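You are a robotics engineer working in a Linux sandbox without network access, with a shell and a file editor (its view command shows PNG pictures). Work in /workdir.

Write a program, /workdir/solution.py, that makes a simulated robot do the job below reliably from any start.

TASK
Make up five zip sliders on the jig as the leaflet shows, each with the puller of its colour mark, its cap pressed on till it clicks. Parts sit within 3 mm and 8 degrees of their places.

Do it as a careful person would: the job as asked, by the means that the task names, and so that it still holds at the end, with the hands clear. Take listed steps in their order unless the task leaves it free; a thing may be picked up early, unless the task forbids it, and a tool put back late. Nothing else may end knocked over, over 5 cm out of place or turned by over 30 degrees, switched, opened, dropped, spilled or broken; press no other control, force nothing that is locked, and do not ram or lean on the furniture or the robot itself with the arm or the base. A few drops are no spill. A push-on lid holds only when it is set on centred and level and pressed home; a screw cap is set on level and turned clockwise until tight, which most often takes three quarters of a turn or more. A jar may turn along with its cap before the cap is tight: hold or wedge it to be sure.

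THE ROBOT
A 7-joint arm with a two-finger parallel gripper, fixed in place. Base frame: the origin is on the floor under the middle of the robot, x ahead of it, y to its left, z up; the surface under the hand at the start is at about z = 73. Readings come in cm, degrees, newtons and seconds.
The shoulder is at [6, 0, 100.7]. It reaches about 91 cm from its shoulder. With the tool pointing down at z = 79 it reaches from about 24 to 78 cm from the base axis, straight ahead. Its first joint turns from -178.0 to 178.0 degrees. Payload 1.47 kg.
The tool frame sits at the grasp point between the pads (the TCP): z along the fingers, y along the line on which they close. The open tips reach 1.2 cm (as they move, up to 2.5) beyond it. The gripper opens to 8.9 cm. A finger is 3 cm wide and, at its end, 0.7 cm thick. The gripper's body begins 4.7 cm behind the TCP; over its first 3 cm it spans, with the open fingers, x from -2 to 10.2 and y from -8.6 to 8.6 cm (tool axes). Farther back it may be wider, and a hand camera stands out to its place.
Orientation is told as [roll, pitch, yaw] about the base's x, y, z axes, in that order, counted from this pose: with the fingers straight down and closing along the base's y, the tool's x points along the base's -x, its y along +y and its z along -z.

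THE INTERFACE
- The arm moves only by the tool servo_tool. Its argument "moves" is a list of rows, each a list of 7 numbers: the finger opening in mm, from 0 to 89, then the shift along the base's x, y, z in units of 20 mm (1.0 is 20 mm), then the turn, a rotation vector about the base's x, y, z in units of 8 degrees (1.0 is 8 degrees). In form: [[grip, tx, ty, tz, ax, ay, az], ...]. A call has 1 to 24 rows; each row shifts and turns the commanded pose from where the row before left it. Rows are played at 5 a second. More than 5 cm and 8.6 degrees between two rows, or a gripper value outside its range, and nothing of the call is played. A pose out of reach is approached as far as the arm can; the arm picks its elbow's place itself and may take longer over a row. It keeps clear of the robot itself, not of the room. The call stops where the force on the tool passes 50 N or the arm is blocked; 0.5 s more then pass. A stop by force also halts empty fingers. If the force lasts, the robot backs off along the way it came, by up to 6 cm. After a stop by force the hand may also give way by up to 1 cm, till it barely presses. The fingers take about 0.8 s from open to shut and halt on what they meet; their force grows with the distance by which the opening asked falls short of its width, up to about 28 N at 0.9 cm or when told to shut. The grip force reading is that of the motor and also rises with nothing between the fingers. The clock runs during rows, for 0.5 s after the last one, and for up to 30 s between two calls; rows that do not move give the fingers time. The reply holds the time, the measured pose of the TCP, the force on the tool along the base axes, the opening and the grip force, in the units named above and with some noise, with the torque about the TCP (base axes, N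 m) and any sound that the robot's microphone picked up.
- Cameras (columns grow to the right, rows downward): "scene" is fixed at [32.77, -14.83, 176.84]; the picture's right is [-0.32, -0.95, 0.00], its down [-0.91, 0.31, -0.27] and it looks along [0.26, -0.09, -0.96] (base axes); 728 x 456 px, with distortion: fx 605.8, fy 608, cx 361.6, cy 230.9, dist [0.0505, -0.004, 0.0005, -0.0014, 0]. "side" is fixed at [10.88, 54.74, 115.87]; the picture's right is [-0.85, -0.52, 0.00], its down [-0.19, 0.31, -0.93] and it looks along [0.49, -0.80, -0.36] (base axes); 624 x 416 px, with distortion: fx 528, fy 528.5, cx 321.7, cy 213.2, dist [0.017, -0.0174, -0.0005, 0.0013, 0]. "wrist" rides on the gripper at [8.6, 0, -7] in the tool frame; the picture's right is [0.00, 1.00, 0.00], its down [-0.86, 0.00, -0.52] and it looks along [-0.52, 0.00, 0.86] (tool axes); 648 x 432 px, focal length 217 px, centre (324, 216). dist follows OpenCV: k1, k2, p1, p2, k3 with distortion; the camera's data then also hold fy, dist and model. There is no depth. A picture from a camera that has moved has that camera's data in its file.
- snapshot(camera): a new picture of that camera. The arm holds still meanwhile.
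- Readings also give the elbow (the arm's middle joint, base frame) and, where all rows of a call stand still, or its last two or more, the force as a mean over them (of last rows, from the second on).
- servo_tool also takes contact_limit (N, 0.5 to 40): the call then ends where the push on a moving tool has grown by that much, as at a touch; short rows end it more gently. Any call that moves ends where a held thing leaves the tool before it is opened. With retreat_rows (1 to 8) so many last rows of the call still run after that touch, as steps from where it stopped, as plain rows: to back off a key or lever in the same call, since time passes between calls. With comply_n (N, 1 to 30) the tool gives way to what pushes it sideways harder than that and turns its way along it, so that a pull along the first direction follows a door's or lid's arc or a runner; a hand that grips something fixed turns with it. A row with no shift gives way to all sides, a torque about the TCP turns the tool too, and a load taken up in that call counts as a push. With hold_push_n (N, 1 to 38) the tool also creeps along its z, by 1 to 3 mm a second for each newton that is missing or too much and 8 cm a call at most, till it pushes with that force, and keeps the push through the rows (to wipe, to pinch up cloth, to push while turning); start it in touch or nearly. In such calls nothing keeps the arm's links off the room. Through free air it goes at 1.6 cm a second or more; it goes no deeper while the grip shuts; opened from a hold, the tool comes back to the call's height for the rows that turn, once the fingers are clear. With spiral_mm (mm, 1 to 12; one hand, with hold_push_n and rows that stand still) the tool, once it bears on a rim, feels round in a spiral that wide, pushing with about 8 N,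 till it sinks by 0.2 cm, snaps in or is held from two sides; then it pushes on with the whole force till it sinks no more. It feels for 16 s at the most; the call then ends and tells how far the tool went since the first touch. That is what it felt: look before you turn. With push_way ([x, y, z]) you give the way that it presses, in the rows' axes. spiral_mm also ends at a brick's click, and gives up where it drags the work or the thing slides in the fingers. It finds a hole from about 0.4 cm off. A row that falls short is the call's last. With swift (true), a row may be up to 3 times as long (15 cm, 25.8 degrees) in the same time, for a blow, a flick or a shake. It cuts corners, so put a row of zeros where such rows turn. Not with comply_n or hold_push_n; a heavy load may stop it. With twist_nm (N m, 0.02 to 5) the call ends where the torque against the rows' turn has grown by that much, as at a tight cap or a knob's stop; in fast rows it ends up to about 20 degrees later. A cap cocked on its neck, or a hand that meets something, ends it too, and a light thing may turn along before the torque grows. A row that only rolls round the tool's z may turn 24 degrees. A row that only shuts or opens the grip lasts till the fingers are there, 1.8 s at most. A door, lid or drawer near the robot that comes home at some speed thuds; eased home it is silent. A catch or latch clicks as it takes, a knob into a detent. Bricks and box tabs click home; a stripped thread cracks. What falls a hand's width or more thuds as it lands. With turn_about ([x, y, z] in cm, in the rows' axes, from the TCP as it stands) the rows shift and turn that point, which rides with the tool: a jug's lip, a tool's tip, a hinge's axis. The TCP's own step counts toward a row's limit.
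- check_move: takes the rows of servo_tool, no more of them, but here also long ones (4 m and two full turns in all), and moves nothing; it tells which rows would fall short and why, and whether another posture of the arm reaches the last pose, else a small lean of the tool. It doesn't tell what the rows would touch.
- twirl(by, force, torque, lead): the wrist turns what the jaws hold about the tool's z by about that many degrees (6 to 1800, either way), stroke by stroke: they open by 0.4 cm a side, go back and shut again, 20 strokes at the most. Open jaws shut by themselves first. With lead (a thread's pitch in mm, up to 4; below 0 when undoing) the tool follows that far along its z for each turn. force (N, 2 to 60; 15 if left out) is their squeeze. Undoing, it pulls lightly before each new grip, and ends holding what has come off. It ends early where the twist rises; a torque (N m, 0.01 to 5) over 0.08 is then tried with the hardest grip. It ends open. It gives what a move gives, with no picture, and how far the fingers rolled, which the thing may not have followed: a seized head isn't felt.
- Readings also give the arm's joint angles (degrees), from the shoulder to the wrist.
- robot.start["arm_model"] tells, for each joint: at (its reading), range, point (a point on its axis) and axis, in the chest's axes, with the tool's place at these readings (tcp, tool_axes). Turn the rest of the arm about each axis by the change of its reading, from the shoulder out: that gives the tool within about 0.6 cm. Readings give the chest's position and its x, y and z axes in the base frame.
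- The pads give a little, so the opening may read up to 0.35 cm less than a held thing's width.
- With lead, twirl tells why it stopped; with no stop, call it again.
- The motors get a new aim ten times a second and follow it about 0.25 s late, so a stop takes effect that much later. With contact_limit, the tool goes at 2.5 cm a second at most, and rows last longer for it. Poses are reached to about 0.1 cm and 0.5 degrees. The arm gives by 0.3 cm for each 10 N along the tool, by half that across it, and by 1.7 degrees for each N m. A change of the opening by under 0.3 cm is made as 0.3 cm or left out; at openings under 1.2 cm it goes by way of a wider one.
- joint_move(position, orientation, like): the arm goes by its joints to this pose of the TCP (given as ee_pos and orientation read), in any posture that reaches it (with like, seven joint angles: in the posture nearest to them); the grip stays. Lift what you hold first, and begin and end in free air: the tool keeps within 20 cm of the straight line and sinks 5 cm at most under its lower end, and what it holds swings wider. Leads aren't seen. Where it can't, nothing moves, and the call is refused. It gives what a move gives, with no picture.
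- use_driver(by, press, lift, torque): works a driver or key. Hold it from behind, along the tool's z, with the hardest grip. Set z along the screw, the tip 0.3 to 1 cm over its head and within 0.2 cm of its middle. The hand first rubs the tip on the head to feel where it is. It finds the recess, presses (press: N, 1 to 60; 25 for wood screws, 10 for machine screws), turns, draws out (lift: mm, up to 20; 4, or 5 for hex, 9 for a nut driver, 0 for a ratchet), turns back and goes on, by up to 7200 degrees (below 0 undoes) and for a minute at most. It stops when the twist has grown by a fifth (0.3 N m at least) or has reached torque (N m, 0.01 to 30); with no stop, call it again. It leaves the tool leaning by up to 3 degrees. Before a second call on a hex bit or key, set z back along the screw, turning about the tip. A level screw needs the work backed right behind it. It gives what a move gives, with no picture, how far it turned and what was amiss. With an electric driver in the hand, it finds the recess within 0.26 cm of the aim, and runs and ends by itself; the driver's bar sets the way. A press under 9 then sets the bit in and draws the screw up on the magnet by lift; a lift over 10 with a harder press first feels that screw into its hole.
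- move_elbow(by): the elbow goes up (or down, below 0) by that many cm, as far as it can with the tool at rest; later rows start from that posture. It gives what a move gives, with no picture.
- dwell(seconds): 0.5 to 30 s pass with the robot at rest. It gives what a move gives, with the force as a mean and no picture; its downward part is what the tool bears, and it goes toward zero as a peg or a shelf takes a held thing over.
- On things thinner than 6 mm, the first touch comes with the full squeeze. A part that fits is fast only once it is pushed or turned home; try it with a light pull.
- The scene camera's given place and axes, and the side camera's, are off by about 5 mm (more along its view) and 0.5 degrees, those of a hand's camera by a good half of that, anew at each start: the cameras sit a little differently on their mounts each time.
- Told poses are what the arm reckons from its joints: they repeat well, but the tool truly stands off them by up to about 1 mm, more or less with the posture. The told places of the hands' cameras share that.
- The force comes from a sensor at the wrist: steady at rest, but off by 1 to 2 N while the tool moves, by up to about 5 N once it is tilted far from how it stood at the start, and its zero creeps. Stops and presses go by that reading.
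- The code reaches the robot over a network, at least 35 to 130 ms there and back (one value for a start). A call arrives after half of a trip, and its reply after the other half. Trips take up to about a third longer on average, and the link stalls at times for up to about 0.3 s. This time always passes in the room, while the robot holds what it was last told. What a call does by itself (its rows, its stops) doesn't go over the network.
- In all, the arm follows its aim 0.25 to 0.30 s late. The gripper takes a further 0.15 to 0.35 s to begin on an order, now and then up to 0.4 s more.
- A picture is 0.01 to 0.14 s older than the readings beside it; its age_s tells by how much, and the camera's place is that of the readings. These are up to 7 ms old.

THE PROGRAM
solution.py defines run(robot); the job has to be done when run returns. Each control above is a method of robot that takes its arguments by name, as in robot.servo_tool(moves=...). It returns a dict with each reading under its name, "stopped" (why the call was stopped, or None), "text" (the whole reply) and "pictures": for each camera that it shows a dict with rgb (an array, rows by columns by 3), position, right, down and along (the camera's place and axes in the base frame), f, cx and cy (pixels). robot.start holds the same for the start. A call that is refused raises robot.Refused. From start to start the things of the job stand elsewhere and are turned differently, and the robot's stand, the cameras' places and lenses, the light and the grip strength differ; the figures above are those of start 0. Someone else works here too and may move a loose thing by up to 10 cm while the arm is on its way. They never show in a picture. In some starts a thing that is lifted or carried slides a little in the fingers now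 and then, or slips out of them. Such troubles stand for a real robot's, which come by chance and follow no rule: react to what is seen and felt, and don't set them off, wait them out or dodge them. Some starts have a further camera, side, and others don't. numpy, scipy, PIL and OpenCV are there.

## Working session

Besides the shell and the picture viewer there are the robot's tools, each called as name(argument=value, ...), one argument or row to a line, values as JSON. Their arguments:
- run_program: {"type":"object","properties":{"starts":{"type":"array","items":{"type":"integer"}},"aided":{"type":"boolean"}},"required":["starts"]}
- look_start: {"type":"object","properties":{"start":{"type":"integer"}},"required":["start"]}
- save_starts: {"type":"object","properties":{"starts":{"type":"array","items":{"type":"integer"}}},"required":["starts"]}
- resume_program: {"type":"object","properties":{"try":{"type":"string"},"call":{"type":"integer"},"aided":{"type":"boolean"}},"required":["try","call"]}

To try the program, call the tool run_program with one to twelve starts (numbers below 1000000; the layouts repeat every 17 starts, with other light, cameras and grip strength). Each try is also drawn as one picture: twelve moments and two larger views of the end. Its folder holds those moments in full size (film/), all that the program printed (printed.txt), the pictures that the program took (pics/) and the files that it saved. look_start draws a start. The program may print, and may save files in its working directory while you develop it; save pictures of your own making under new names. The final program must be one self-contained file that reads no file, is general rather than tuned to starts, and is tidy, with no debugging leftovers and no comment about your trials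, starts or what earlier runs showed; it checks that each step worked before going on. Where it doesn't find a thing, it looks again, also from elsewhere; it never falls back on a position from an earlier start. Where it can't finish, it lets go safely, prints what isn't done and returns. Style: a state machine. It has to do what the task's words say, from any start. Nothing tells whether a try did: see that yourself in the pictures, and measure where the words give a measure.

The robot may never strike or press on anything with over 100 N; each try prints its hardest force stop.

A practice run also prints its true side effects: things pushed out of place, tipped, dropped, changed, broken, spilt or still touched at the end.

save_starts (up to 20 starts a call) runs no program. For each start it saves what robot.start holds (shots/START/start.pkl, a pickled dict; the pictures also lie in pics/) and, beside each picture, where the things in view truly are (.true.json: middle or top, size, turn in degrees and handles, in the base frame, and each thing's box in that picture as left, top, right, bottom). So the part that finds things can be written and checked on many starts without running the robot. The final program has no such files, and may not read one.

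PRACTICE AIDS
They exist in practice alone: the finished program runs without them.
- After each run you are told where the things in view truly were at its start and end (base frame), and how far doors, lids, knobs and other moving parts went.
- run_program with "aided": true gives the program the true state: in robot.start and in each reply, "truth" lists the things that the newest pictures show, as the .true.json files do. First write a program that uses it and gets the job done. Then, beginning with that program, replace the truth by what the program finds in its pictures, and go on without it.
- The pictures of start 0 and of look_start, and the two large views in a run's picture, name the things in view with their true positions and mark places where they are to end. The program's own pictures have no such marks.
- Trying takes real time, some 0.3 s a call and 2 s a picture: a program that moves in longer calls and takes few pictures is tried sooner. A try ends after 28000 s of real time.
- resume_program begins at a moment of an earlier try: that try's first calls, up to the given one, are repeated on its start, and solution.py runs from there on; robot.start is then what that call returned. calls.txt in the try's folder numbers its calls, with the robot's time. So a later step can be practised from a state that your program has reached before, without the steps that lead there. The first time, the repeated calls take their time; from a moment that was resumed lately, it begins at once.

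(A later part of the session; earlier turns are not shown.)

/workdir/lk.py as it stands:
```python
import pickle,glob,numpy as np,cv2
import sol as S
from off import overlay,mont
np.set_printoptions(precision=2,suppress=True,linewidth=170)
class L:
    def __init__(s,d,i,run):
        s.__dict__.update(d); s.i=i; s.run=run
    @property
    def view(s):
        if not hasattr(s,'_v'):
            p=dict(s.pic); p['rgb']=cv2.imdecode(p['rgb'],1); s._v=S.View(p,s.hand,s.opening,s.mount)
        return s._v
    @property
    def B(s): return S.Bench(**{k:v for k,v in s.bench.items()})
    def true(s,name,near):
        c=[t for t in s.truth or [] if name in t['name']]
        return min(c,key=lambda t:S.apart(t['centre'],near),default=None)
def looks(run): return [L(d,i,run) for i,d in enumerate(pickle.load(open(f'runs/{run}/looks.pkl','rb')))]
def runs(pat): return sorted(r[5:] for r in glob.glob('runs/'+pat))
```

```bash
cd /workdir; cat src/f_plan.py src/g_hand.py
```

```text
# ---------------------------------------------------------------- planning for the hand

def attitude(frame):
    """A tool's facing, kept within half a turn of the arm's bearing, and its lean as a vector."""
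    lean = unit(np.cross(-UP, frame[:3, 2])) * angle(-UP, frame[:3, 2])
    ahead = bearing(frame[:3, 3])
    return ahead + wrap(heading(spin(-lean) @ frame[:3, 0]) - ahead), lean


def path(start, end, step):
    """Poses along a straight line, turning the way that the wrist can."""
    (facing_a, lean_a), (facing_b, lean_b) = attitude(start), attitude(end)
    shift = end[:3, 3] - start[:3, 3]
    sweep = abs(facing_b - facing_a) + np.linalg.norm(lean_b - lean_a)
    count = max(1, math.ceil(max(np.linalg.norm(shift) / step, sweep / 8.2)))
    return [pose(start[:3, 3] + shift * share, spin(lean_a + (lean_b - lean_a) * share)
                 @ hand_down(facing_a + (facing_b - facing_a) * share))
            for share in np.linspace(0, 1, count + 1)]


def raised(frame, by):
    return pose((0, 0, by)) @ frame


def reachable(frame):
    """Whether the arm gets to a pose with its elbow up and its wrist neither straight nor flipped."""
    way = frame[:3, 2]
    flange = frame[:3, 3] - WRIST_BEHIND * way - SHOULDER
    outward = forearm = unit(flange * (1, 1, 0))
    for _ in range(3):
        aside = unit(forearm - way * (forearm @ way))
        reach = flange - WRIST_ASIDE * aside
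        span = np.linalg.norm(reach)
        if span < 20 or aside @ outward < 0.1:
            return False
        corner = math.acos(min(1.0, (FOREARM ** 2 + span ** 2 - UPPER_ARM ** 2) / (2 * FOREARM * span)))
        slope = math.asin(reach[2] / span) - corner - math.radians(FOREARM_DIP)
        forearm = unit(reach * (1, 1, 0)) * math.cos(slope) + UP * math.sin(slope)
    roll = attitude(frame)[0] - bearing(frame[:3, 3])
    roll += wrap(-heading([frame[:3, 0] @ aside, frame[:3, 0] @ np.cross(way, aside)]) - roll)
    return span < ARM_REACH and angle(forearm, way) > WRIST_BEND and abs(roll) < WRIST_TURN


def finger_points(opening):
    tip, inner = tip_length(opening), opening / 2
    across = np.linspace(-PAD_HALF, PAD_HALF, 7)
    finger = np.vstack([lattice(across, inner + np.array([0, 0.35, 0.7]), [tip]),
                        lattice(across[::3], [inner, inner + 0.7], [tip - 0.6]),
                        lattice(across[::3], [inner + 1.35], [tip - 1.4])])
    return np.vstack([finger, finger * (1, -1, 1)])


def hand_points(opening):
    """Points on the outside of the fingers, knuckles, body, camera and wrist."""
    knuckle = max(5.3, opening / 2 + 4.2)
    return np.vstack([finger_points(opening),
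                      lattice([-1.6, 1.6], np.array([-1, 1]) * (opening / 2 + 2.2), [-1.0]),
                      lattice([-2.5, 0, 2.5], np.linspace(-knuckle, knuckle, 9), [-3.7]),
                      lattice([6, 8.5, 11], [-2.5, 0, 2.5], [-4.8, -9]),
                      lattice([-5.5], np.linspace(-3, 3, 5), [-8, -10, -12]),
                      lattice([-5, 0, 5], [-5, 0, 5], [-12, -16, -20, -25])])


def clearance(points, bench, obstacles, margin=0.4):
    """How far points stay above the bench and the parts on it."""
    return (points[..., 2] - bench.height(points, margin, [*bench.assemblies(), *obstacles])).min(-1)


def route(start, goal, points, bench, obstacles):
    """The ends of the lowest way across, over two poses, on which the hand's points stay clear."""
    level = min(start[2, 3], goal[2, 3])
    while True:
        ends = [raised(frame, max(0, level - frame[2, 3])) for frame in (start, goal)]
        swept = np.concatenate([carry(frame, points) for frame in path(*ends, 1.0)])
        lack = HEADROOM - clearance(swept, bench, obstacles, 0.9)
        if lack <= 0:
            return ends
        level += max(lack, 0.3)


def viewpoint(target, offset, facing, pitch, bench, obstacles):
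    """A clear pose in reach with the camera at about an offset, along the facing, from a target."""
    outward, across, _ = turn('z', bearing(target)).T
    for lean, shift in ((0, 0), (8, 0), (-6, 1.5), (8, -1), (-12, 3), (16, -1), (-18, 5), (16, -3), (24, -3),
                        (-24, 7), (24, -6)):
        rotation = spin(-lean * across) @ hand_down(facing, pitch)
        eye = target + turn('z', facing) @ offset + shift * outward
        frame = pose(eye - rotation @ CAMERA, rotation)
        room = clearance(carry(frame, hand_points(WIDE_OPEN)), bench, obstacles, 0.9)
        frame = raised(frame, max(0, HEADROOM + 0.1 - room))
        if reachable(frame):
            break
    return frame


@dataclass(eq=False)
class Grip:
    """A way to take a part: the part's axis along which the pads close, and what they bear on."""
    axis: int
    width: float
    section: np.ndarray
    deepest: float
    cost: float = 0.0

    def face(self, side):
        return self.section + np.eye(3)[self.axis] * side * self.width / 2


BY_LUGS = Grip(1, 0.48, lattice(np.add.outer(LUG_X, [-0.15, 0.15]).ravel(), [0],
                                np.linspace(1.15, 1.65, 6)), 0.3)
BY_WAIST = Grip(1, 2.5, lattice([-0.8, -0.56, -0.32], [0], np.linspace(0.1, 0.9, 7)), 0.35, 0.3)
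BY_LENGTH = Grip(0, 3.2, lattice([0], [-0.3, 0, 0.3], np.linspace(0.1, 0.9, 7)), 0.35, 0.6)
BY_EDGES = Grip(1, 1.6, lattice(np.linspace(-1.2, 1.2, 5), [0], np.linspace(0.1, 0.37, 5)), 0.17)
BY_SIDES = Grip(1, 1.0, lattice(np.linspace(-1, 1, 5), [0], np.linspace(0.1, 0.7, 7)), 0.22)
BY_ENDS = Grip(0, 2.44, lattice([0], [-0.3, 0, 0.3], np.linspace(0.1, 0.8, 8)), 0.35, 0.3)
GRIPS = {'slider': [BY_LUGS, BY_WAIST, BY_LENGTH], 'puller': [BY_EDGES], 'cap': [BY_SIDES, BY_ENDS]}


@dataclass
class Grasp:
    grip: Grip
    frame: np.ndarray
    opening: float

    @property
    def before(self):
        return self.frame @ pose((0, 0, -2.2))


def grasp_along(fit, grip, rotation, room, slides, bench, obstacles):
    """The best place for the hand at one attitude, as (cost, grasp); None if there is none."""
    middle = carry(fit.place, grip.section.mean(0))
    faces = [carry(fit.place, grip.face(side)) for side in (1, -1)]
    bulk = np.vstack(faces) if grip is BY_LUGS else carry(fit.place, BODIES[fit.kind])
    opening = max(2 * abs((bulk - middle) @ rotation[:, 1]).max() + room, 1.3)
    offsets = lattice(slides, [0], grip.deepest - np.arange(0, 0.55, 0.05))
    places = middle + (offsets - (0, 0, TIP)) @ rotation.T
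    points = places[:, None] + np.vstack([finger_points(grip.width), finger_points(opening)]) @ rotation.T
    free = clearance(points, bench, obstacles, room / 8) > 0.055
    if grip is BY_LUGS:
        local = carry(inverse(fit.place), points)
        over = (abs(local[..., :2]) < np.add(HALF['slider'], 0.2)).all(-1)
        free &= ~(over & (local[..., 2] < HEIGHT['slider'] + 0.09)).any(1)
    share = np.ones(len(places))
    for face in faces:
        local = (face - places[:, None]) @ rotation
        on_pad = (abs(local[..., 0]) < PAD_HALF - 0.05) & (local[..., 2] < TIP - 0.1)
        share = np.minimum(share, on_pad.mean(1))
    costs = 3 * (1 - share) + 0.25 * abs(offsets[:, 0]) + 0.3 * (grip.deepest - offsets[:, 2])
    costs[~free | (share < 0.25)] = np.inf
    body = hand_points(opening)[len(finger_points(opening)):]
    for k in np.argsort(costs)[:min(4, np.isfinite(costs).sum())]:
        grasp = Grasp(grip, pose(places[k], rotation), opening)
        if all(reachable(frame) and clearance(carry(frame, body), bench, obstacles) > 0.5
               and clearance(carry(frame, finger_points(opening)), bench, obstacles, room / 8) > 0
               for frame in (grasp.frame, grasp.before)):
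            return costs[k], grasp
    return None


def best_grasp(fit, options, bench, obstacles):
    """The cheapest of (cost, grip, rotation, room between the pads, slides along them)."""
    best, least = None, np.inf
    for cost, grip, rotation, room, slides in sorted(options, key=lambda option: option[0]):
        if cost < least and reachable(pose(fit.middle - (TIP + 1) * rotation[:, 2], rotation)):
            found = grasp_along(fit, grip, rotation, room, slides, bench, obstacles)
            if found and cost + found[0] < least:
                least, best = cost + found[0], found[1]
    return best


def fitting_grasp(fit, bench, obstacles):
    """A level grasp of an upright part, from which it can go straight onto the jig."""
    facing = heading(fit.place[:3, 0])
    facings = [facing, facing + 180] if fit.kind == 'cap' else [facing]
    options = [(abs(wrap(f - bearing(fit.middle))) / 300 + 0.5 / room, GRIPS[fit.kind][0], hand_down(f),
                room, [0, -0.3, 0.3]) for f in facings for room in (1.2, 0.8)]
    return best_grasp(fit, options, bench, obstacles)


def moving_grasp(fit, bench, obstacles, shunned):
    """Any grasp good enough to carry a part to a clear place, unlike the shunned ones if it can be."""

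    def options(pitches, skews, twists, rooms, slides):
        for grip, sense in itertools.product(GRIPS[fit.kind], (1, -1)):
            closing = fit.place[:3, grip.axis] * sense
            if abs(closing[2]) > 0.7:
                continue
            facing = heading(np.cross(UP, closing))
            square = hand_down(facing) @ turn('x', -math.degrees(math.asin(closing[2])))
            turns = lattice(skews, pitches, twists)
            for (skew, _, twist), rotation in zip(turns, square @ turn('XYZ', turns)):
                way = rotation[:, 2]
                askew = 90 - abs(90 - angle(way, fit.place[:3, 2]))
                cost = ((skew / 16) ** 2 + (twist / 16) ** 2 + (askew / 40) ** 2 + (angle(way, -UP) / 45) ** 2
                        + abs(wrap(facing - bearing(fit.middle))) / 300 + grip.cost
                        + sum(2 * (old.grip is grip) + (angle(old.frame[:3, 2], way) < 6) for old in shunned))
                yield from ((cost + 0.6 / room, grip, rotation, room, slides) for room in rooms)

    coarse = options(range(-24, 41, 8), range(-30, 31, 10), range(-24, 25, 12), (1.2, 0.7),
                     np.linspace(-1.5, 1.5, 9))
    fine = options(range(-24, 41, 4), (0,), range(-36, 37, 2), (0.5,), np.linspace(-1.5, 1.5, 31))
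    return best_grasp(fit, coarse, bench, obstacles) or best_grasp(fit, fine, bench, obstacles)


def rolling_grasp(fit, opening_way, bench, obstacles):
    """A grasp at the pads' rear corner; pitching the hand then turns the cap's opening downward."""
    standing = abs(fit.place[2, 0]) > 0.7
    across = fit.place[:3, 2 if standing else 1]
    sides = [across, -across] if abs(opening_way[2]) > 0.7 else [opening_way]
    options = [(abs(wrap(heading(-side) - bearing(fit.middle))) / 300, BY_SIDES if standing else BY_ENDS,
                hand_down(heading(-side), -4), 1.2, [1.0]) for side in sides]
    return best_grasp(fit, options, bench, obstacles)


def clear_places(near, bench, obstacles):
    """Level places with room all round and in easy reach, the nearest first."""
    places = plan_grid(bench.board, BOARD_HALF[0] + 10, BOARD_HALF[1] + 8, 0.5).reshape(-1, 3)
    reach = np.linalg.norm(places[:, :2] - SHOULDER[:2], axis=1)
    places = places[(reach > 38) & (reach < 60)]
    around = places[:, None] + lattice(*[np.linspace(-4.5, 4.5, 10)] * 2, [0])
    ground = bench.height(around, 0.2, [*bench.assemblies(), *obstacles])
    places[:, 2] = ground.max(1)
    level = (np.ptp(ground, axis=1) < 0.05) & (places[:, 2] < bench.board[2, 3] + 0.05)
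    return sorted(places[level], key=lambda place: apart(place, near))


def putting_pose(held, rolling, near, bench, obstacles):
    """The pose in which the hand sets a held part down at a clear place, flat or rolled over."""
    part = carry(held.offset, BODIES[held.kind])
    fingers = finger_points(held.grasp.grip.width)
    up = max((side * held.offset[:3, k] for k in range(3) for side in (1, -1)
              if k != held.grasp.grip.axis), key=lambda way: way @ held.grasp.frame[2, :3])
    level = math.degrees(math.atan2(up[0], -up[2]))

    def fall(pitch):
        heights = [(points @ hand_down(0, pitch)[2]).min() for points in (part, fingers)]
        return max(heights[0] - heights[1], 0) + abs(pitch - level) / 60

    pitch = ROLL_PITCH if rolling else min(np.clip(np.arange(-24, 25, 4) + level, -25, 45), key=fall)
    for place in clear_places(near, bench, obstacles):
        ahead = bearing(place)

        def awkward(facing):
            off = wrap(heading(hand_down(facing, pitch) @ held.offset[:3, 0]) - ahead)
            return (facing - ahead) ** 2 + 1.2 * (wrap(2 * off) / 2 if held.kind == 'cap' else off) ** 2

        facings = ahead + (np.array([-90, 90]) if rolling else np.arange(-100, 101, 10))
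        for facing in sorted(facings, key=awkward)[:2]:
            rotation = hand_down(facing, pitch)
            lowest = (np.vstack([part, fingers]) @ rotation[2]).min()
            middle = rotation @ part.mean(0)
            frame = pose(place - (middle[0], middle[1], lowest), rotation)
            body = hand_points(held.grasp.opening)[len(fingers):]
            if reachable(frame) and clearance(carry(frame, body), bench, obstacles) > 0.5:
                return frame
    return None


# ---------------------------------------------------------------- the hand

class Setback(Exception):
    """A step did not work out."""


@dataclass
class Held:
    """A part in the fingers: its pose in the tool's frame and the opening that it keeps."""
    kind: str
    grasp: Grasp
    offset: np.ndarray
    width: float


class Hand:
    """The arm, the gripper and the wrist camera, with what they last reported."""

    STILL = np.zeros(6)

    def __init__(self, robot):
        self.robot = robot
        self.mount = np.eye(4)
        self.aim = WIDE_OPEN
        self.held = None
        self.snapped = False
        self.note(robot.start)
        self.commanded = self.frame

    def note(self, reply):
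        self.frame = pose(reply['ee_pos'], turn('xyz', reply['orientation']) @ hand_down(180))
        self.opening, self.joints = reply['opening'], reply['joint angles']
        self.snapped |= any(sound in str(reply.get('heard')) for sound in ('snap', 'click'))
        return reply['stopped']

    def play(self, rows, **options):
        """Play rows of a shift and a turn; tells whether a touch that was asked for ended them."""
        for first in range(0, len(rows), 24):
            moves = [[10.0 * self.aim, *(row / (2, 2, 2, 8, 8, 8)).tolist()]
                     for row in rows[first:first + 24]]
            stopped = self.note(self.robot.servo_tool(moves=moves, **options))
            if self.held and self.opening < 0.5 * self.held.width:
                kind, self.held, self.commanded = self.held.kind, None, self.frame
                raise Setback(f'the {kind} slipped out of the fingers')
            if stopped and options:
                return True
            if stopped:
                self.commanded = self.frame
                raise Setback(stopped)
        return False

    def move(self, goal, step=4.0, rest=0, **options):
        start, self.commanded = self.commanded, goal
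        frames = path(start, goal, step)
        rows = [np.r_[b[:3, 3] - a[:3, 3],
                      Rotation.from_matrix(b[:3, :3] @ a[:3, :3].T).as_rotvec(degrees=True)]
                for a, b in zip(frames, frames[1:])]
        touched = self.play(rows + [self.STILL] * rest, **options)
        if touched:
            way = unit(goal[:3, 3] - start[:3, 3])
            self.commanded = pose(way * (way @ (self.frame - goal)[:3, 3])) @ goal
        return touched

    def go(self, goal, tolerance=0.3):
        """Go straight to a pose and correct what is left; the arm's own scatter only by half."""
        for attempt in range(4):
            miss = distance(self.frame, goal)
            if miss < tolerance and distance(self.commanded, goal) < 0.2:
                return
            if attempt:
                frames = path(self.commanded, self.frame, miss / 4)
                self.commanded = frames[-1 if miss > 0.25 else len(frames) // 2]
            self.move(goal, rest=1)
        if distance(self.frame, goal) > 0.5:
            self.commanded = self.frame
            raise Setback('a pose is out of reach')

    def feel(self, goal, step, force):
        """Creep toward a pose; tells whether something was met on the way."""
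        return self.move(goal, step, contact_limit=force)

    def jaws(self, opening):
        self.aim = min(opening, WIDE_OPEN)
        if abs(self.opening - self.aim) > 0.12:
            self.play([self.STILL] * 2)

    def take(self, kind, grasp, place):
        """Shut the fingers on a part that lies at a pose, and reckon how it then sits in them."""
        self.jaws(0.0)
        if not 0.6 * grasp.grip.width < self.opening < grasp.opening - 0.15:
            raise Setback(f'the fingers did not shut on the {kind}')
        offset = inverse(self.frame) @ place
        middle = carry(offset, grasp.grip.section.mean(0)) * (1, 0, 1)
        closing = offset[:3, grasp.grip.axis]
        rotation = align(closing * np.sign(closing[1]), (0, 1, 0)) @ offset[:3, :3]
        if kind == 'cap' and rotation[0, 0] < -0.9:
            rotation = rotation @ turn('z', 180)
        offset = pose(middle - rotation @ grasp.grip.section.mean(0), rotation)
        self.held = Held(kind, grasp, offset, self.opening)

    def release(self, opening):
        self.held = None
        self.jaws(opening)

    def press(self, force):
        """Push along the tool; tells whether something snapped."""
        self.snapped = False
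        self.play([self.STILL] * 12, hold_push_n=force)
        self.commanded = raised(self.commanded, self.frame[2, 3] - self.commanded[2, 3])
        return self.snapped

    def points(self, opening):
        """The outside of the hand, as it is and at another opening, and of what it holds."""
        points = [hand_points(self.opening), hand_points(opening)]
        if self.held:
            points.append(carry(self.held.offset, BODIES[self.held.kind][::5]))
        return np.vstack(points)

    def twisted(self):
        """Whether the elbow has wandered far aside or the wrist has flipped."""
        return abs(self.joints[2]) > 45 or abs(self.joints[4]) > 100 or self.joints[5] < 5

    def unfold(self):
        """Draw up and back, then take the working posture: elbow up and the camera outward."""
        ahead = bearing(self.frame[:3, 3])
        place = SHOULDER + turn('z', ahead) @ (39, 0, 1)
        if self.frame[2, 3] < place[2] - 8:
            self.move(raised(self.commanded, 6))
            self.move(pose(place, self.frame[:3, :3]))
        self.note(self.robot.joint_move(position=place.tolist(), orientation=[0, 0, wrap(ahead + 180)],
                                        like=[ahead, 0, 0, 105, 0, 70, 0]))
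        self.commanded = self.frame

    def look(self):
        picture = self.robot.snapshot(camera='wrist')['pictures']['wrist']
        return View(picture, self.frame, self.opening, self.mount)
```

```bash
cd /workdir; cat src/h_job.py
```

```text
# ---------------------------------------------------------------- the job

class State(enum.Enum):
    FIND_BENCH = enum.auto()
    CALIBRATE = enum.auto()
    SURVEY = enum.auto()
    CHOOSE = enum.auto()
    LOCATE = enum.auto()
    PICK_UP = enum.auto()
    SET_DOWN = enum.auto()
    REGRIP = enum.auto()
    SLIDE_ON = enum.auto()
    LAY_ON = enum.auto()
    CAP_ON = enum.auto()
    PRESS = enum.auto()
    CHECK = enum.auto()
    PUSH_HOME = enum.auto()
    STRAIGHTEN = enum.auto()
    RECOVER = enum.auto()
    FINISH = enum.auto()


@dataclass(eq=False)
class Loose:
    """A part that lies about. A puller has the number of its station."""
    kind: str
    place: np.ndarray
    number: int = None
    areas: list = field(default_factory=list)
    fit: Fit = None
    tries: int = 0
    shunned: list = field(default_factory=list)

    def block(self):
        if self.fit:
            return self.fit.block()
        return raised(pose(self.place), 1.3 if self.kind == 'slider' else 0.5), *[max(HALF[self.kind])] * 2


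class Job:
    """A state machine: each state is a method of the same name that returns the next state."""

    MOST_STEPS, MOST_SURVEYS, MOST_TRIES, MOST_CORRECTIONS = 500, 8, 10, 5

    def __init__(self, robot):
        self.hand = Hand(robot)
        self.bench = self.first_view = self.marks = None
        self.loose = []
        self.part = self.grasp = self.number = None
        self.after_pick_up, self.rolling = None, False
        self.surveys = 0
        self.corrections = [0] * len(STATION_Y)
        self.uninspected = list(range(len(STATION_Y)))
        self.faults = {}

    def run(self):
        state = State.FIND_BENCH
        for _ in range(self.MOST_STEPS):
            try:
                state = getattr(self, state.name.lower())()
            except (Setback, self.hand.robot.Refused) as setback:
                print(f'{state.name}: {setback}')
                state = State.FINISH if state is State.RECOVER else State.RECOVER
            if state is State.FINISH:
                break
        self.finish()

    # -------- moving and looking

    @property
    def station(self):
        return self.bench.station(self.number)

    @property
    def fitted(self):
        return self.bench.fitted[self.number]

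    def obstacles(self, but=None):
        return [part.block() for part in self.loose if part is not but]

    def travel(self, goal, opening=0.0):
        """Go to a pose over whatever is on the way; an empty hand opens as told meanwhile."""
        hand = self.hand
        opening = hand.opening if hand.held else opening
        over_start, over_goal = route(hand.frame, goal, hand.points(opening), self.bench, self.obstacles())
        hand.go(over_start)
        if not hand.held:
            hand.aim = opening
        hand.go(over_goal, 0.4)
        if not hand.held:
            hand.jaws(opening)
        hand.go(goal)

    def look_at(self, target, offset, facing, pitch=0.0):
        self.travel(viewpoint(target, offset, facing, pitch, self.bench, self.obstacles()), WIDE_OPEN)
        return self.hand.look()

    def touch_down(self, goal, doubt):
        """Lower the hand onto something, expected at a pose; tells how much higher it was met."""
        self.travel(raised(goal, doubt), self.hand.aim)
        self.hand.go(raised(goal, doubt), 0.1)
        if not self.hand.feel(raised(goal, -doubt), 0.1, 2.0):
            raise Setback('nothing was met on the way down')
        return self.hand.frame[2, 3] - goal[2, 3]

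    def hand_for(self, place):
        """The pose of the hand that brings the held part to a pose."""
        return place @ inverse(self.hand.held.offset)

    def track_jig(self, view):
        """Fit the jig anew, since it lies loose; tells whether it is still about where it was."""
        bare = [view.without(self.bench.assemblies())]
        jig = refine(JIG, self.bench.jig, bare, LEVEL, (5, 4, 3, 2, 2))
        if match(JIG, jig, bare) < 0.4:
            return False
        self.bench.jig = jig
        return True

    # -------- finding the bench and the parts

    def find_bench(self):
        hand = self.hand
        hand.unfold()
        rotation = hand_down(0, 28)
        for eye in ((58, -5, 112), (58, 18, 112), (58, -28, 112), (50, -5, 118)):
            hand.go(pose(eye - rotation @ CAMERA, rotation))
            self.first_view = hand.look()
            jig = find_jig(self.first_view)
            if jig is not None:
                board = find_board([self.first_view], jig)
                leaflet = find_leaflet(self.first_view, board)
                if leaflet is not None:
                    self.bench = Bench(jig, board, leaflet)
                    return State.CALIBRATE
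        print('The jig and its leaflet were not found.')
        return State.FINISH

    def calibrate(self):
        """Take the jig's height by touch, then fit the jig and the camera's mount together."""
        hand, bench = self.hand, self.bench
        facing = heading(bench.jig[:3, 0])
        views = [self.look_at(bench.jig[:3, 3], (3, 0, 17.3), facing)]
        bench.jig = refine(JIG, bench.jig, views, LEVEL_ANY_HEIGHT, (14, 10, 8, 6, 4))
        litter = [place for place, _ in metal_spots(views[0], bench, (bench.jig, 8, 16), [])]
        spot = max((carry(bench.jig, (STAGE_X + 0.6, y, 0)) for y in (0, 5, -5, 10, -10)),
                   key=lambda spot: min([4.0] + [apart(spot, place) for place in litter]))
        hand.aim = 1.3
        self.touch_down(pose(spot + TIP * UP, hand_down(facing)), 1.8)
        rise = hand.frame[2, 3] - TIP - bench.jig[2, 3]
        bench.jig, bench.board, bench.leaflet = (raised(frame, rise) for frame in
                                                 (bench.jig, bench.board, bench.leaflet))
        bench.jig = refine(JIG, bench.jig, views, LEVEL, (14, 10, 8, 6, 4))
        views += [self.look_at(bench.jig[:3, 3], offset, facing + by) for offset, by in
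                  (((2, 0, 11.3), 0), ((5, -0.8, 12.3), -70), ((5, 0.8, 12.3), 70))]
        bench.jig, hand.mount = refine(JIG, bench.jig, views, LEVEL, (14, 12, 10, 8, 6, 4, 3, 2, 2),
                                       mount=hand.mount)
        wide = self.wide_views()
        bench.jig, hand.mount = refine(JIG, bench.jig, views + wide, LEVEL, (5, 4, 3, 2, 2),
                                       mount=hand.mount)
        if match(JIG, bench.jig, views) < 0.5:
            raise Setback('the jig does not fit its pictures')
        self.first_view.remount(hand.mount)
        bench.board = find_board([self.first_view, *wide], bench.jig)
        leaflet = find_leaflet(self.first_view, bench.board)
        if leaflet is None:
            raise Setback('the leaflet is lost from view')
        bench.leaflet = leaflet
        self.marks = mark_colours(wide + views[:1], bench)
        self.take_stock(wide)
        return State.CHOOSE

    def wide_views(self):
        """Pictures of the whole board and its surroundings, from other places each time."""
        board = self.bench.board
        shift = 4 * turn('z', 137 * self.surveys)[:, 0] * (self.surveys > 0)
        self.surveys += 1
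        return [self.look_at(carry(board, shift + (x, y, 0)), (0, 0, 24), heading(board[:3, 0]), 20)
                for x, y in ((-9, 0), (-9, -25), (4, -25), (4, 0), (4, 28), (-9, 28))]

    def take_stock(self, views):
        self.loose = []
        region = (self.bench.board, BOARD_HALF[0] + 14, BOARD_HALF[1] + 14)
        for number, parts in enumerate(self.bench.fitted):
            if 'puller' not in parts:
                for view in views:
                    self.note_spots(puller_spots(view, self.bench, region, self.marks, number), number)
                likely = sorted((part for part in self.loose if part.number == number),
                                key=lambda part: sum(part.areas))
                self.loose = [part for part in self.loose if part not in likely[:-1]]
        for view in views:
            self.note_spots(metal_spots(view, self.bench, region, self.puller_blocks()))

    def puller_blocks(self):
        return [part.block() for part in self.loose if part.kind == 'puller']

    def note_spots(self, found, number=None):
        """Enter spots in the list of loose parts; returns the parts that they belong to."""
        seen = []
        for place, area in found:
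            known = [part for part in self.loose if part.number == number
                     and apart(part.place, place) < (1.8 if number is None else 3.0)]
            part = min(known, key=lambda part: apart(part.place, place), default=None)
            if part is None:
                part = Loose('puller', place, number)
                self.loose.append(part)
            part.areas.append(area)
            if not part.fit or apart(part.place, place) > 1.0:
                part.place, part.fit = place, None
                if number is None:
                    part.kind = 'slider' if np.median(part.areas) > 5.5 else 'cap'
            seen.append(part)
        return seen

    def survey(self):
        if self.surveys >= self.MOST_SURVEYS:
            return State.FINISH
        views = self.wide_views()
        if not self.track_jig(views[3]):
            jig = find_jig(views[3])
            if jig is None:
                return State.SURVEY
            jig[2, 3] = self.bench.jig[2, 3]
            self.bench.jig = refine(JIG, jig, views, LEVEL, (8, 6, 4, 3, 2, 2))
        self.take_stock(views)
        return State.CHOOSE

    def choose(self):
        """Pick the next part: first what lies on the jig, then what the leaflet's step needs."""
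        if self.hand.twisted():
            self.hand.unfold()
        missing = self.bench.missing()
        if not missing:
            if not self.uninspected:
                return State.FINISH
            self.number = self.uninspected.pop()
            return State.CHECK
        parts = [part for part in self.loose if part.tries < self.MOST_TRIES]
        parts = ([part for part in parts if self.in_the_way(part)]
                 or [part for part in parts if part.kind == missing[0][0]]
                 or [part for part in parts if missing[0][0] != 'puller' != part.kind and not part.fit])
        if not parts:
            return State.SURVEY
        self.part = min(parts, key=lambda part: (part.tries // 2, len(part.areas) < 2,
                                                 apart(part.place, self.hand.frame[:3, 3])))
        return State.LOCATE

    def in_the_way(self, part):
        return within((self.bench.jig, *PLATE_HALF), part.place, 0.8)

    def locate(self):
        """Look at the chosen part from above and from both sides, and plan how to take it."""
        part, bench = self.part, self.bench
        part.tries += 1
        ground = np.r_[part.place[:2], min(bench.height(part.place), bench.jig[2, 3])]
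        views = [self.look_at(ground, (0, 0, 12.5), bearing(ground), 12)]
        region = (pose(ground), 13, 13)
        found = (puller_spots(views[0], bench, region, self.marks, part.number) if part.kind == 'puller'
                 else metal_spots(views[0], bench, region, self.puller_blocks()))
        if part not in self.note_spots(found, part.number) or not self.identify(part, views):
            self.loose.remove(part)
            return State.CHOOSE
        wanted = part.kind == bench.missing()[0][0]
        if not wanted and not self.in_the_way(part):
            return State.CHOOSE
        facing = bearing(ground)
        if part.kind == 'cap':
            facing += wrap(2 * (heading(part.fit.place[:3, 0]) - facing)) / 2
        ground[:2] = part.place[:2]
        views += [self.look_at(ground, (2.5, side * (6.5 if part.kind == 'cap' else 5), 12), facing)
                  for side in (1, -1)]
        if not self.identify(part, views) or part.fit.match < 0.55:
            raise Setback(f'a {part.kind} was not seen well')
        for other in [other for other in self.loose if other is not part and not other.fit]:
            if apart(other.place, part.place) < 5.5 and not self.identify(other, views):
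                self.loose.remove(other)
        number = bench.tongue_in(part.fit)
        if number is not None:
            self.loose.remove(part)
            self.number = number
            self.fitted['slider'] = inverse(self.station) @ part.fit.place
            return State.CHECK
        return self.plan_grasp(views, wanted)

    def identify(self, part, views):
        """Fit a loose part's shape to close pictures; tells whether it is a part at all."""
        kinds = ['puller'] if part.kind == 'puller' else ['slider', 'cap']
        fit = max((locate(kind, part.place, views, self.bench) for kind in kinds), key=lambda fit: fit.merit)
        if fit.match < 0.42 or fit.merit < 0.5:
            return False
        if part.kind == 'puller':
            top = lattice(np.linspace(-0.8, 1.3, 5), [-0.4, 0, 0.4], [HEIGHT['puller']])
            if likest(colour_of(carry(fit.place, top), views), self.marks) != part.number:
                return False
        part.kind, part.place, part.fit = fit.kind, fit.middle, fit
        return True

    def plan_grasp(self, views, wanted):
        """A part that lies flat and free goes to the jig; any other is first laid so."""
        part, fit = self.part, self.part.fit
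        setting = (self.bench, self.obstacles(but=part))
        opening_way = -fit.place[:3, 2]
        if fit.kind == 'cap' and fit.upright:
            hollow, side = max((hollowness(fit.place, side, views), side) for side in (1, -1))
            opening_way = side * fit.place[:3, 1] if hollow > 0.3 else opening_way
        self.grasp, self.rolling, self.after_pick_up = None, False, State.SET_DOWN
        if wanted and fit.flat and len(part.shunned) < 2:
            if opening_way[2] < -0.9:
                self.grasp = fitting_grasp(fit, *setting)
                if self.grasp:
                    self.after_pick_up = State.LAY_ON if fit.kind == 'puller' else State.REGRIP
            else:
                self.grasp = rolling_grasp(fit, opening_way, *setting)
                self.rolling = self.grasp is not None
        self.grasp = self.grasp or moving_grasp(fit, *setting, part.shunned)
        if not self.grasp:
            part.tries += 2
            raise Setback(f'there is no room to take a {fit.kind}')
        self.number = part.number if fit.kind == 'puller' else self.bench.missing()[0][1]
        return State.PICK_UP

    # -------- handling parts

    def pick_up(self):
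        hand, grasp, part = self.hand, self.grasp, self.part
        part.shunned.append(grasp)
        self.travel(grasp.before, grasp.opening)
        hand.go(grasp.before, 0.1)
        # A puller is so thin that the tips have to go right down to what it lies on.
        if hand.feel(grasp.frame @ pose((0, 0, 0.14 * (part.kind == 'puller'))), 0.2, 4.0):
            if carry(inverse(hand.frame), grasp.frame[:3, 3])[2] > 0.3:
                raise Setback(f'the fingers met something beside the {part.kind}')
            hand.move(hand.commanded @ pose((0, 0, -0.02)))
        hand.take(part.kind, grasp, part.fit.place)
        self.loose.remove(part)
        hand.go(raised(hand.commanded, 1.2))
        part.shunned.clear()
        return self.after_pick_up

    def set_down(self):
        hand, held = self.hand, self.hand.held
        goal = putting_pose(held, self.rolling, hand.frame[:3, 3], self.bench, self.obstacles())
        if goal is None:
            raise Setback(f'there is no clear place for the {held.kind}')
        self.touch_down(goal, 1.3)
        hand.release(held.grasp.opening + 0.6)
        self.lose_part()
        hand.go(raised(hand.frame, 2.5))
        return State.LOCATE

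    def lose_part(self):
        """The part that was in hand counts as loose again, under the finger tips."""
        self.part.place, self.part.fit = carry(self.hand.frame, (0, 0, TIP)), None
        self.part.place[2] = self.bench.height(self.part.place) + 0.9
        self.loose.append(self.part)

    def regrip(self):
        """Stand a slider or cap on the plate before its station, see how it stands, take it anew."""
        hand, grasp, kind = self.hand, self.hand.held.grasp, self.part.kind
        self.touch_down(self.hand_for(self.station @ pose((STAGE_X, 0, 0))), 1.0)
        hand.release(4.4)
        view = hand.look()
        if not self.track_jig(view):
            self.loose = []
            raise Setback('the jig is not where it was')
        fit = locate(kind, np.r_[hand.frame[:2, 3], self.station[2, 3] + 0.9], [view], self.bench)
        askew = heading(fit.place[:3, 0]) - heading(hand.frame[:3, 0])
        if not fit.upright or fit.match < 0.5 or abs(wrap(2 * askew) / 2 if kind == 'cap' else wrap(askew)) > 15:
            raise Setback(f'the {kind} does not stand right on the plate')
        if kind == 'cap':
            self.examine('slider', view)
        # The pads had centred the part, so a little offset across them is the camera's own.
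        aside = carry(inverse(hand.frame), fit.place[:3, 3])[1]
        aside *= abs(aside) < 0.15
        tips = HEIGHT['slider'] + 0.13 if kind == 'slider' else 0.2
        goal = (pose(fit.place[:3, 3], hand_down(heading(self.station[:3, 0])))
                @ pose((0, -aside, -TIP - tips)))
        hand.aim = grasp.opening
        hand.move(goal)
        hand.take(kind, grasp, fit.place)
        hand.held.offset[1, 3] = aside
        return State.SLIDE_ON if kind == 'slider' else State.CAP_ON

    # -------- the leaflet's steps

    def slide_on(self):
        """Slide the held slider along the plate onto its tongue, till its mouth meets the bar."""
        hand = self.hand
        home = raised(self.hand_for(self.station @ pose(SEAT['slider'])), -0.02)
        start = home @ pose((carry(inverse(home), hand.frame[:3, 3])[0], 0, 0))
        hand.move(start)
        if not hand.feel(home @ pose((-0.25, 0, 0)), 0.15, 4.5):
            hand.feel(home @ pose((0.15, 0, 0)), 0.04, 2.5)
        if carry(inverse(home), hand.frame[:3, 3])[0] < -0.5:
            hand.feel(start, 0.3, 8.0)
            raise Setback('the slider caught on its tongue')
        self.fitted['slider'] = pose(SEAT['slider'])
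        hand.release(1.8)
        return State.CHECK

    def seat(self, kind):
        """Where a puller or cap belongs on the slider as it stands."""
        lugs = self.station @ self.fitted['slider']
        if kind == 'cap':
            return lugs @ pose(np.subtract(SEAT['cap'], SEAT['slider']))
        window = carry(lugs, (LUG_X[0], 0, HEIGHT['slider']))
        return pose(window, self.station[:3, :3]) @ pose((-WINDOW_X, 0, 0))

    def lay_on(self):
        """Lower the held puller's window over the front lug, and its tail onto the bar."""
        hand, held = self.hand, self.hand.held
        self.travel(raised(self.hand_for(self.seat('puller')), 1.8))
        for _ in range(3):
            hand.go(raised(self.hand_for(self.seat('puller')), 1.5))
            hand.play([hand.STILL])
            view = hand.look()
            axes = hand.frame[:3, :3]
            guesses = [nudged(hand.frame @ held.offset, slip, axes) for slip in
                       lattice([0, -0.25, 0.25, -0.5, 0.5], [0], [0], [0], [0, -4, 4, -8, 8, -12, 12], [0])]
            place, quality = best_fit(SHAPES['puller'], guesses, [view], (0.3, 0.1, 0.1, 0, 4, 0), axes)
            if quality < 0.45:
                break
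            held.offset = inverse(hand.frame) @ place
            if not self.track_jig(view.without([(place @ pose((0, 0, HEIGHT['puller'])), *HALF['puller'])])):
                self.loose = []
                break
            if self.touch_down(self.hand_for(self.seat('puller')), 1.1) < 0.3:
                self.fitted['puller'] = inverse(self.station) @ self.seat('puller')
                hand.release(2.6)
                return State.CHECK
        raise Setback('the puller did not go over its lug')

    def cap_on(self):
        """Lower the held cap until it has the lugs inside it, feeling round if it lands on them."""
        hand = self.hand
        goal = self.hand_for(self.seat('cap'))
        self.travel(raised(goal, 0.8))
        for x, y in ((0, 0), (0.12, 0), (-0.12, 0), (0, 0.14), (0, -0.14), (0.24, 0), (-0.24, 0)):
            aim = goal @ pose((x, y, 0))
            hand.go(raised(aim, 0.6), 0.06)
            hand.feel(raised(aim, -0.05), 0.06, 2.0)
            if hand.frame[2, 3] - goal[2, 3] < 0.32:
                return State.PRESS
        return self.try_again(State.REGRIP, 'the cap did not go over the lugs')

    def try_again(self, state, trouble):
        self.part.tries += 1
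        if self.part.tries >= self.MOST_TRIES:
            raise Setback(trouble)
        return state

    def press(self):
        """Press the cap till it clicks: first in the fingers, then with their tips on its top."""
        hand = self.hand
        clicked = hand.press(25)
        hand.release(2.2)
        self.fitted['cap'] = inverse(self.station) @ self.seat('cap')
        for force in (28, 34):
            if not clicked:
                hand.go(raised(hand.frame, 2.0))
                hand.aim = 0.0
                top = self.seat('cap')[:3, 3] + (HEIGHT['cap'] + TIP) * UP
                self.touch_down(pose(top, hand_down(heading(self.station[:3, 0]))), 0.9)
                clicked = hand.press(force)
        if not clicked:
            del self.fitted['cap']
            raise Setback('the cap did not click')
        return State.CHECK

    # -------- checking and correcting

    def examine(self, kind, view):
        """Fit a part on the station anew, past the parts over it; returns how well it matches."""
        views = [view.without(self.bench.fitted_blocks(self.number, KINDS[KINDS.index(kind) + 1:]))]
        guesses = [self.station @ self.fitted[kind] @ pose((x, 0, 0), turn('z', yaw))
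                   for x in (0, -0.2, 0.2, -0.4, 0.4) for yaw in (0, -5, 5)]
        place, quality = best_fit(SHAPES[kind], guesses, views, LEVEL)
        if quality > 0.4:
            self.fitted[kind] = inverse(self.station) @ place
        return quality

    def check(self):
        """Look at a station from above and measure how its parts sit."""
        view = self.look_at(self.station[:3, 3], (1, 0, 13), heading(self.station[:3, 0]), 15)
        if not self.track_jig(view):
            self.loose = []
            self.uninspected.append(self.number)
            return State.SURVEY
        for kind in reversed(list(self.fitted)):
            if self.examine(kind, view) <= 0.4 and kind == list(self.fitted)[-1] != 'cap':
                place = (self.station @ self.fitted.pop(kind))[:3, 3] + 0.5 * UP
                self.loose.append(Loose(kind, place, self.number if kind == 'puller' else None))
                print(f'CHECK: the {kind} is not on its station')
                return State.CHOOSE
        errors = {kind: (apart(place[:3, 3], SEAT[kind]), abs(heading(place[:3, 0])))
                  for kind, place in self.fitted.items()}
        self.faults[self.number] = [kind for kind, (off, turned) in errors.items() if off > 0.3 or turned > 8]
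        if self.corrections[self.number] < self.MOST_CORRECTIONS:
            for kind, most, state in (('slider', 0.14, State.PUSH_HOME), ('puller', 0.19, State.STRAIGHTEN)):
                off, turned = errors.get(kind, (0, 0))
                if off > most or turned > 4.5:
                    self.corrections[self.number] += 1
                    return state
        return State.CHOOSE

    def push_home(self):
        """Push the slider against the bar from behind, with shut fingers."""
        hand, level = self.hand, hand_down(0)
        rear = self.fitted['slider'][0, 3] - HALF['slider'][0] - PAD_HALF
        behind = self.station @ pose((rear - 0.4, 0, TIP + 0.25), level)
        self.travel(raised(behind, 1.5))
        if hand.feel(behind, 0.25, 4.0):
            raise Setback('something lies behind the slider')
        hand.feel(self.station @ pose((SLIDER_X - HALF['slider'][0] - PAD_HALF + 0.15, 0, TIP + 0.25), level),
                  0.05, 3.0)
        hand.go(behind)
        return State.CHECK

    def straighten(self):
        """Shut the pads on the puller where it lies, which lines it up, and shift it to its place."""
        hand = self.hand
        shift = SEAT['puller'][0] - self.fitted['puller'][0, 3]
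        hand.aim = 3.0
        self.touch_down(self.station @ pose(np.add(SEAT['puller'], (0.6 - shift, 0, TIP)), hand_down(0)), 1.0)
        hand.move(raised(hand.commanded, 0.04))
        hand.jaws(0.0)
        hand.feel(hand.commanded @ pose((shift, 0, 0)), 0.05, 3.0)
        hand.jaws(2.6)
        return State.CHECK

    def recover(self):
        """Put down what is held, or draw the empty hand back, and carry on."""
        hand = self.hand
        if self.marks is None:
            hand.go(raised(hand.frame, 4))
            hand.jaws(WIDE_OPEN)
            self.surveys += 1
            return State.FIND_BENCH if self.surveys < self.MOST_SURVEYS else State.FINISH
        if hand.held:
            self.rolling = False
            self.part.tries += 1
            return State.SET_DOWN if self.part.tries <= self.MOST_TRIES else State.FINISH
        if hand.aim == 0.0:
            hand.jaws(hand.opening + 1.0)
        if self.part and self.part not in self.loose and self.part.kind not in self.fitted:
            self.lose_part()
        hand.move(hand.commanded @ pose((0, 0, -2.2)), rest=1)
        hand.commanded = hand.frame
        return State.CHOOSE

    def finish(self):
        """Let go of anything held, lift the hand clear and say what is not done."""
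        hand = self.hand
        try:
            if hand.held:
                hand.feel(raised(hand.frame, -15), 0.25, 3.0)
                hand.release(hand.opening + 1.2)
            hand.move(raised(hand.commanded, max(0.0, TABLE_Z + 18 - hand.frame[2, 3])))
        except (Setback, hand.robot.Refused) as setback:
            print(f'FINISH: {setback}')
        undone = ([f'no {kind} on station {number + 1}' for kind, number in self.bench.missing()]
                  if self.bench else ['nothing was made up'])
        undone += [f'the {kind} on station {number + 1} is out of place'
                   for number, kinds in self.faults.items() for kind in kinds]
        print('Not done: ' + '; '.join(undone) if undone else 'All five zip sliders are made up.')


def run(robot):
    Job(robot).run()
```

```bash
cd /workdir; cat dev.py; cat ev.py; cat drops.py; cat ed.py; ls cases | sed 's/_[0-9]*_.*//' | sort | uniq -c; ls cases | head -5
```

```text
# ======== development only
import pickle, time as _time, traceback
_LOG=[]
def _wrap():
    note=Hand.note; look=Hand.look; play=Hand.play
    def n(self,reply):
        self.reply=reply; self.t=reply['t']
        _F.write('   t %.1f p %s o %s F %s op %.2f %.1f %s %s J %s %s\n'%(reply['t'],reply['ee_pos'],reply['orientation'],reply['contact_force'],reply['opening'],reply['grip_force'],reply.get('heard') or '',(reply['stopped'] or '')[:110],[round(j) for j in reply['joint angles']],str(reply.get('out of reach, approached as far as the arm can',''))[:90]))
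        return note(self,reply)
    def l(self):
        r=self.robot.snapshot(camera='wrist'); pic=r['pictures']['wrist']
        v=View(pic,self.frame,self.opening,self.mount); v.pic=pic; v.truth=r.get('truth')
        _LOG.append(dict(state=_J.state,pic={k:(cv2.imencode('.png',x)[1] if k=='rgb' else x) for k,x in pic.items()},hand=self.frame,opening=self.opening,mount=self.mount,truth=v.truth,bench=copy.deepcopy(_J.bench and vars(_J.bench)),number=_J.number,held=self.held and (self.held.kind,self.held.offset.copy()),part=_J.part and (_J.part.kind,_J.part.place.copy(),_J.part.number),marks=_J.marks))
        _F.write('   LOOK %d\n'%(len(_LOG)-1)); _J.truth=v.truth
        return v
    Hand.note=n; Hand.look=l
    for st in State:
        def mk(st,f):
            def g(self):
                self.state=st.name; _F.write('%s t=%.0f n=%s part=%s\n'%(st.name,self.hand.t,self.number,self.part and (self.part.kind,self.part.place.round(2).tolist(),self.part.tries)))
                try: r=f(self)
                except Setback as e: _F.write('  SETBACK %s\n'%e); raise
                if st.name in('CALIBRATE','SURVEY'): _F.write('  STOCK %s\n'%[(p.kind,p.place.round(1).tolist(),len(p.areas),round(float(np.median(p.areas)),1)) for p in self.loose])
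                if st.name=='LOCATE' and r is State.PICK_UP:
                    g_=self.grasp; fa,le=attitude(g_.frame); ft=self.part.fit
                    _F.write('  PLAN %s flat %s tilt %.0f match %.2f -> %s roll %s width %.1f open %.1f facing %.0f lean %.0f at %s\n'%(ft.kind,ft.flat,angle(ft.place[:3,2],UP),ft.match,self.after_pick_up.name,self.rolling,g_.grip.width,g_.opening,fa,np.linalg.norm(le),g_.frame[:3,3].round(2)))
                if st.name=='CHECK': _F.write('  SIT %d %s\n'%(self.number,{k:(*(p[:2,3]-SEAT[k][:2]).round(2).tolist(),round(heading(p[:3,0]),1)) for k,p in self.fitted.items()}))
                _F.flush(); return r
            return g
        setattr(Job,st.name.lower(),mk(st,getattr(Job,st.name.lower())))
    def spy(cls,name,fmt):
        f=getattr(cls,name)
        def g(self,*a,**k):
            r=f(self,*a,**k); _F.write(('  %s %s\n'%(name,fmt(self,a,r))).replace('np.float64','')); return r
        setattr(cls,name,g)
    spy(Job,'examine',lambda s,a,r:'%s %.2f %s'%(a[0],r,s.fitted[a[0]][:2,3].round(2)))
    spy(Job,'touch_down',lambda s,a,r:'%.2f'%r)
    spy(Job,'identify',lambda s,a,r:(r,a[0].kind,a[0].place.round(2).tolist(),a[0].fit and (round(a[0].fit.match,2),round(a[0].fit.merit,1))))
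    spy(Job,'track_jig',lambda s,a,r:(r,s.bench.jig[:3,3].round(2).tolist(),round(heading(s.bench.jig[:3,0]),2),round(match(JIG,s.bench.jig,[a[0].without(s.bench.assemblies())]),2)))
    spy(Hand,'take',lambda s,a,r:'%s offset %s'%(a[0],s.held.offset[:3,3].round(2)))
import builtins
_SAID=[]
def print(*a):
    _SAID.append(' '.join(map(str,a))); _F.write('PRINT '+_SAID[-1]+'\n')
def run(robot):
    Job.MOST_STEPS=260
    global _F,_J
    _F=open('log.txt','w'); _wrap(); _J=Job(robot); _J.state=''
    try: _J.run()
    except Exception: print(traceback.format_exc()[-900:])
    finally:
        _F.close(); pickle.dump(_LOG,open('looks.pkl','wb'))
    builtins.print('t=%.0f pics=%d said=%d | '%(_J.hand.t,len(_LOG),len(_SAID))+' | '.join(x[:70] for x in _SAID[:-1][:6])+' || '+_SAID[-1][-700:])
# evaluate identification on all close looks
from dr import *
import sys,time,pickle,os
from multiprocessing import Pool
import glob
cv2.setNumThreads(1)
def load(p):
    k,t,T=pickle.load(open(p,'rb')); return k,t,[lk.L(d,d['i'],d['run']) for d in T]
import lk
def ident(kind,near,views,B):
    kinds=['puller'] if kind=='puller' else ['slider','cap']
    return max((S.locate(k,near,views,B) for k in kinds),key=lambda f:f.merit)
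def one(n):
    k,t,L=load(n); B=L[0].B; c=np.array(t['centre']); V=[l.view for l in L]; t0=time.time()
    reg=(S.pose(np.r_[c[:2],74]),13,13)
    if k=='puller':
        num=['red','yel','gre','blu','ora'].index(t['name'][:3]); sp=S.puller_spots(V[0],B,reg,L[0].marks,num)
    else: sp=S.metal_spots(V[0],B,reg,[])
    sp=[s for s in sp if S.apart(s[0],c)<2]
    if not sp: return n,None,None,0
    near=min(sp,key=lambda s:S.apart(s[0],c))[0]
    f1=ident(k,near,V[:1],B); f3=ident(k,f1.middle,V,B)
    return n,f1,f3,time.time()-t0
def verdict(k,t,f):
    mid=S.carry(f.place,(0,0,{'slider':.9,'cap':.45,'puller':.2}[f.kind])); e=np.linalg.norm(mid-t['centre']); tilt=S.angle(f.place[:3,2],S.UP)
    dt=abs(tilt-t['tilt'])
    if k=='puller': dt=min(dt,abs(180-tilt-t['tilt']))
    if k=='cap': dt=min(dt,abs(abs(90-tilt)-t['tilt']),abs(90-tilt-t['tilt']),abs(180-tilt-t['tilt']),abs(90+tilt-t['tilt']),abs(90+abs(90-tilt)-t['tilt']),abs(180-abs(90-tilt)-t['tilt']))
    return f.kind==k and e<.4 and dt<10,e,tilt
if __name__=='__main__':
    idx=sorted(glob.glob('cases/%s.pkl'%sys.argv[1]))[::int(sys.argv[2]) if len(sys.argv)>2 else 1]
    with Pool(os.cpu_count()) as p: R=p.map(one,idx,4)
    ims=[]; good=0; nf=0; ms=[]
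    for n,f1,f3,dt in R:
        k,t,L=load(n)
        if f1 is None: print(n[6:-4],t['tilt'],t['centre'],'NO SPOT'); continue
        ok,e,tilt=verdict(k,t,f3); ms.append(f3.match); nf+=(t['tilt']==0 and not f3.flat)
        if ok and f3.match>=.55 and f1.match>=.42 and f1.merit>=.5: good+=1; continue
        print(n[6:-4],t['tilt'],'| f1 %s %.2f %.1f | f3 %s tilt %.0f e %.2f m %.2f %.1f'%(f1.kind,f1.match,f1.merit,f3.kind,tilt,e,f3.match,f3.merit))
        ims+=[overlay(l.view,S.SHAPES[f3.kind],f3.place,45,2,'%s t%d'%(n.split('start')[1][:-4],t['tilt'])) for l in L[:2]]
    print('good',good,'of',len(R),'level called leaning',nf,'time max %.1f mean %.1f'%(max(r[3] for r in R),np.mean([r[3] for r in R])),'match',np.percentile(ms,[2,10,50]))
    if ims: sheet(ims[:48],8)

def run(robot):
    global _F,_J
    _F=open('log.txt','w'); _wrap(); J=_J=Job(robot); J.state=''; h=J.hand
    rng=np.random.default_rng(int(abs(robot.start['joint angles'][0]*1000+robot.start['pictures']['scene']['position'][0]*1e4)))
    try:
        J.find_bench(); J.calibrate(); B=J.bench
        T={}
        things=[[p.kind,p.place.copy()] for p in J.loose]
        def near(kind,at,v):
            name={'slider':'zip slider','cap':'slider cap','puller':'puller'}[kind]
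            others=[t[1] for t in things if t[1] is not at and t[0]==kind]
            c=[t for t in v.truth if name in t['name'] and all(apart(t['centre'],o)>1.5 for o in others)]
            return min(c,key=lambda t:apart(t['centre'],at),default=None)
        for n in range(26):
            kind='slider' if n%5<3 else ('puller' if n%5==3 else 'cap')
            th=[t for t in things if t[0]==kind and 38<apart(t[1],SHOULDER)<66 and t[1][0]<B.jig[0,3]+11]
            if not th: continue
            th=th[rng.integers(len(th))]
            try:
                if h.twisted(): h.unfold()
                J.state='FIND'; J.loose=[Loose(k,p) for k,p in things]
                t=near(kind,th[1],J.look_at(np.r_[th[1][:2],74],(0,0,14),bearing(th[1]),8))
                c=np.array(t['centre']); th[1]=c; fa=t['yaw']+90; fa=bearing(c)+wrap(2*(fa-bearing(c)))/2
                g=pose((c[0],c[1],max(t['foot_top_z'][0]+.05,c[2]-.6)+TIP),hand_down(fa)); J.travel(raised(g,2.5),4.4); h.feel(g,.4,4); h.jaws(0)
                if h.opening<.3: h.move(raised(h.commanded,3)); continue
                h.move(raised(h.commanded,4))
                to=carry(B.jig,(rng.uniform(-14,4),rng.uniform(-18,34),0)); to[2]=B.height(to,2.5)+rng.uniform(5,7)
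                if kind=='puller': to[1]=B.jig[1,3]+rng.uniform(-34,10)
                g=pose(to,hand_down(bearing(to)+rng.choice([-90,90])+rng.uniform(-30,30),rng.uniform(0,60) if kind!='puller' else rng.uniform(0,20)))
                h.move(pose((*h.frame[:2,3],82),h.frame[:3,:3])); h.move(pose((*to[:2],82),g[:3,:3])); h.move(raised(g,-rng.uniform(0,2.5)*0-1.0))
                h.jaws(h.opening+1.5); at=carry(h.frame,(0,0,TIP)); h.move(raised(h.commanded,3)); th[1]=at
                t=near(kind,at,J.look_at(np.r_[at[:2],74],(0,0,16),bearing(at),8)); c=np.array(t['centre']); th[1]=c
                J.loose=[Loose(k,p) for k,p in things]
                J.state='DROP'; J.part=Loose(kind,c); gr=np.r_[c[:2]+rng.uniform(-1,1,2),min(B.height(c),B.jig[2,3])]
                vs=[(gr,(0,0,12.5),bearing(gr),12)]+[(np.r_[c[:2],gr[2]],(2.5,s*5.5,12),bearing(gr),0) for s in(1,-1)]
                for a in vs: J.look_at(*a)
            except (Setback,TypeError) as e:
                print(n,e); h.held=None; h.jaws(4); h.move(raised(h.commanded,4))
    except Exception: print(traceback.format_exc()[-900:])
    finally:
        _F.close(); pickle.dump(_LOG,open('looks.pkl','wb'))
    builtins.print('t=%.0f pics=%d'%(h.t,len(_LOG)),[x[-300:] for x in _SAID][-3:])
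def sub(p,a,b,n=1):
    p='/workdir/src/'+p if '/' not in p else p
    s=open(p).read(); assert a in s,(p,a); open(p,'w').write(s.replace(a,b) if n==0 else s.replace(a,b,n))
def between(p,a,b,new):
    p='/workdir/src/'+p; s=open(p).read(); i=s.index(a); j=s.index(b,i) if b else len(s); open(p,'w').write(s[:i]+new+s[j:])
    128 cap
    138 puller
    209 slider
cap_011_start0_087.pkl
cap_011_start0_092.pkl
cap_011_start0_097.pkl
cap_011_start0_102.pkl
cap_011_start0_105.pkl
```

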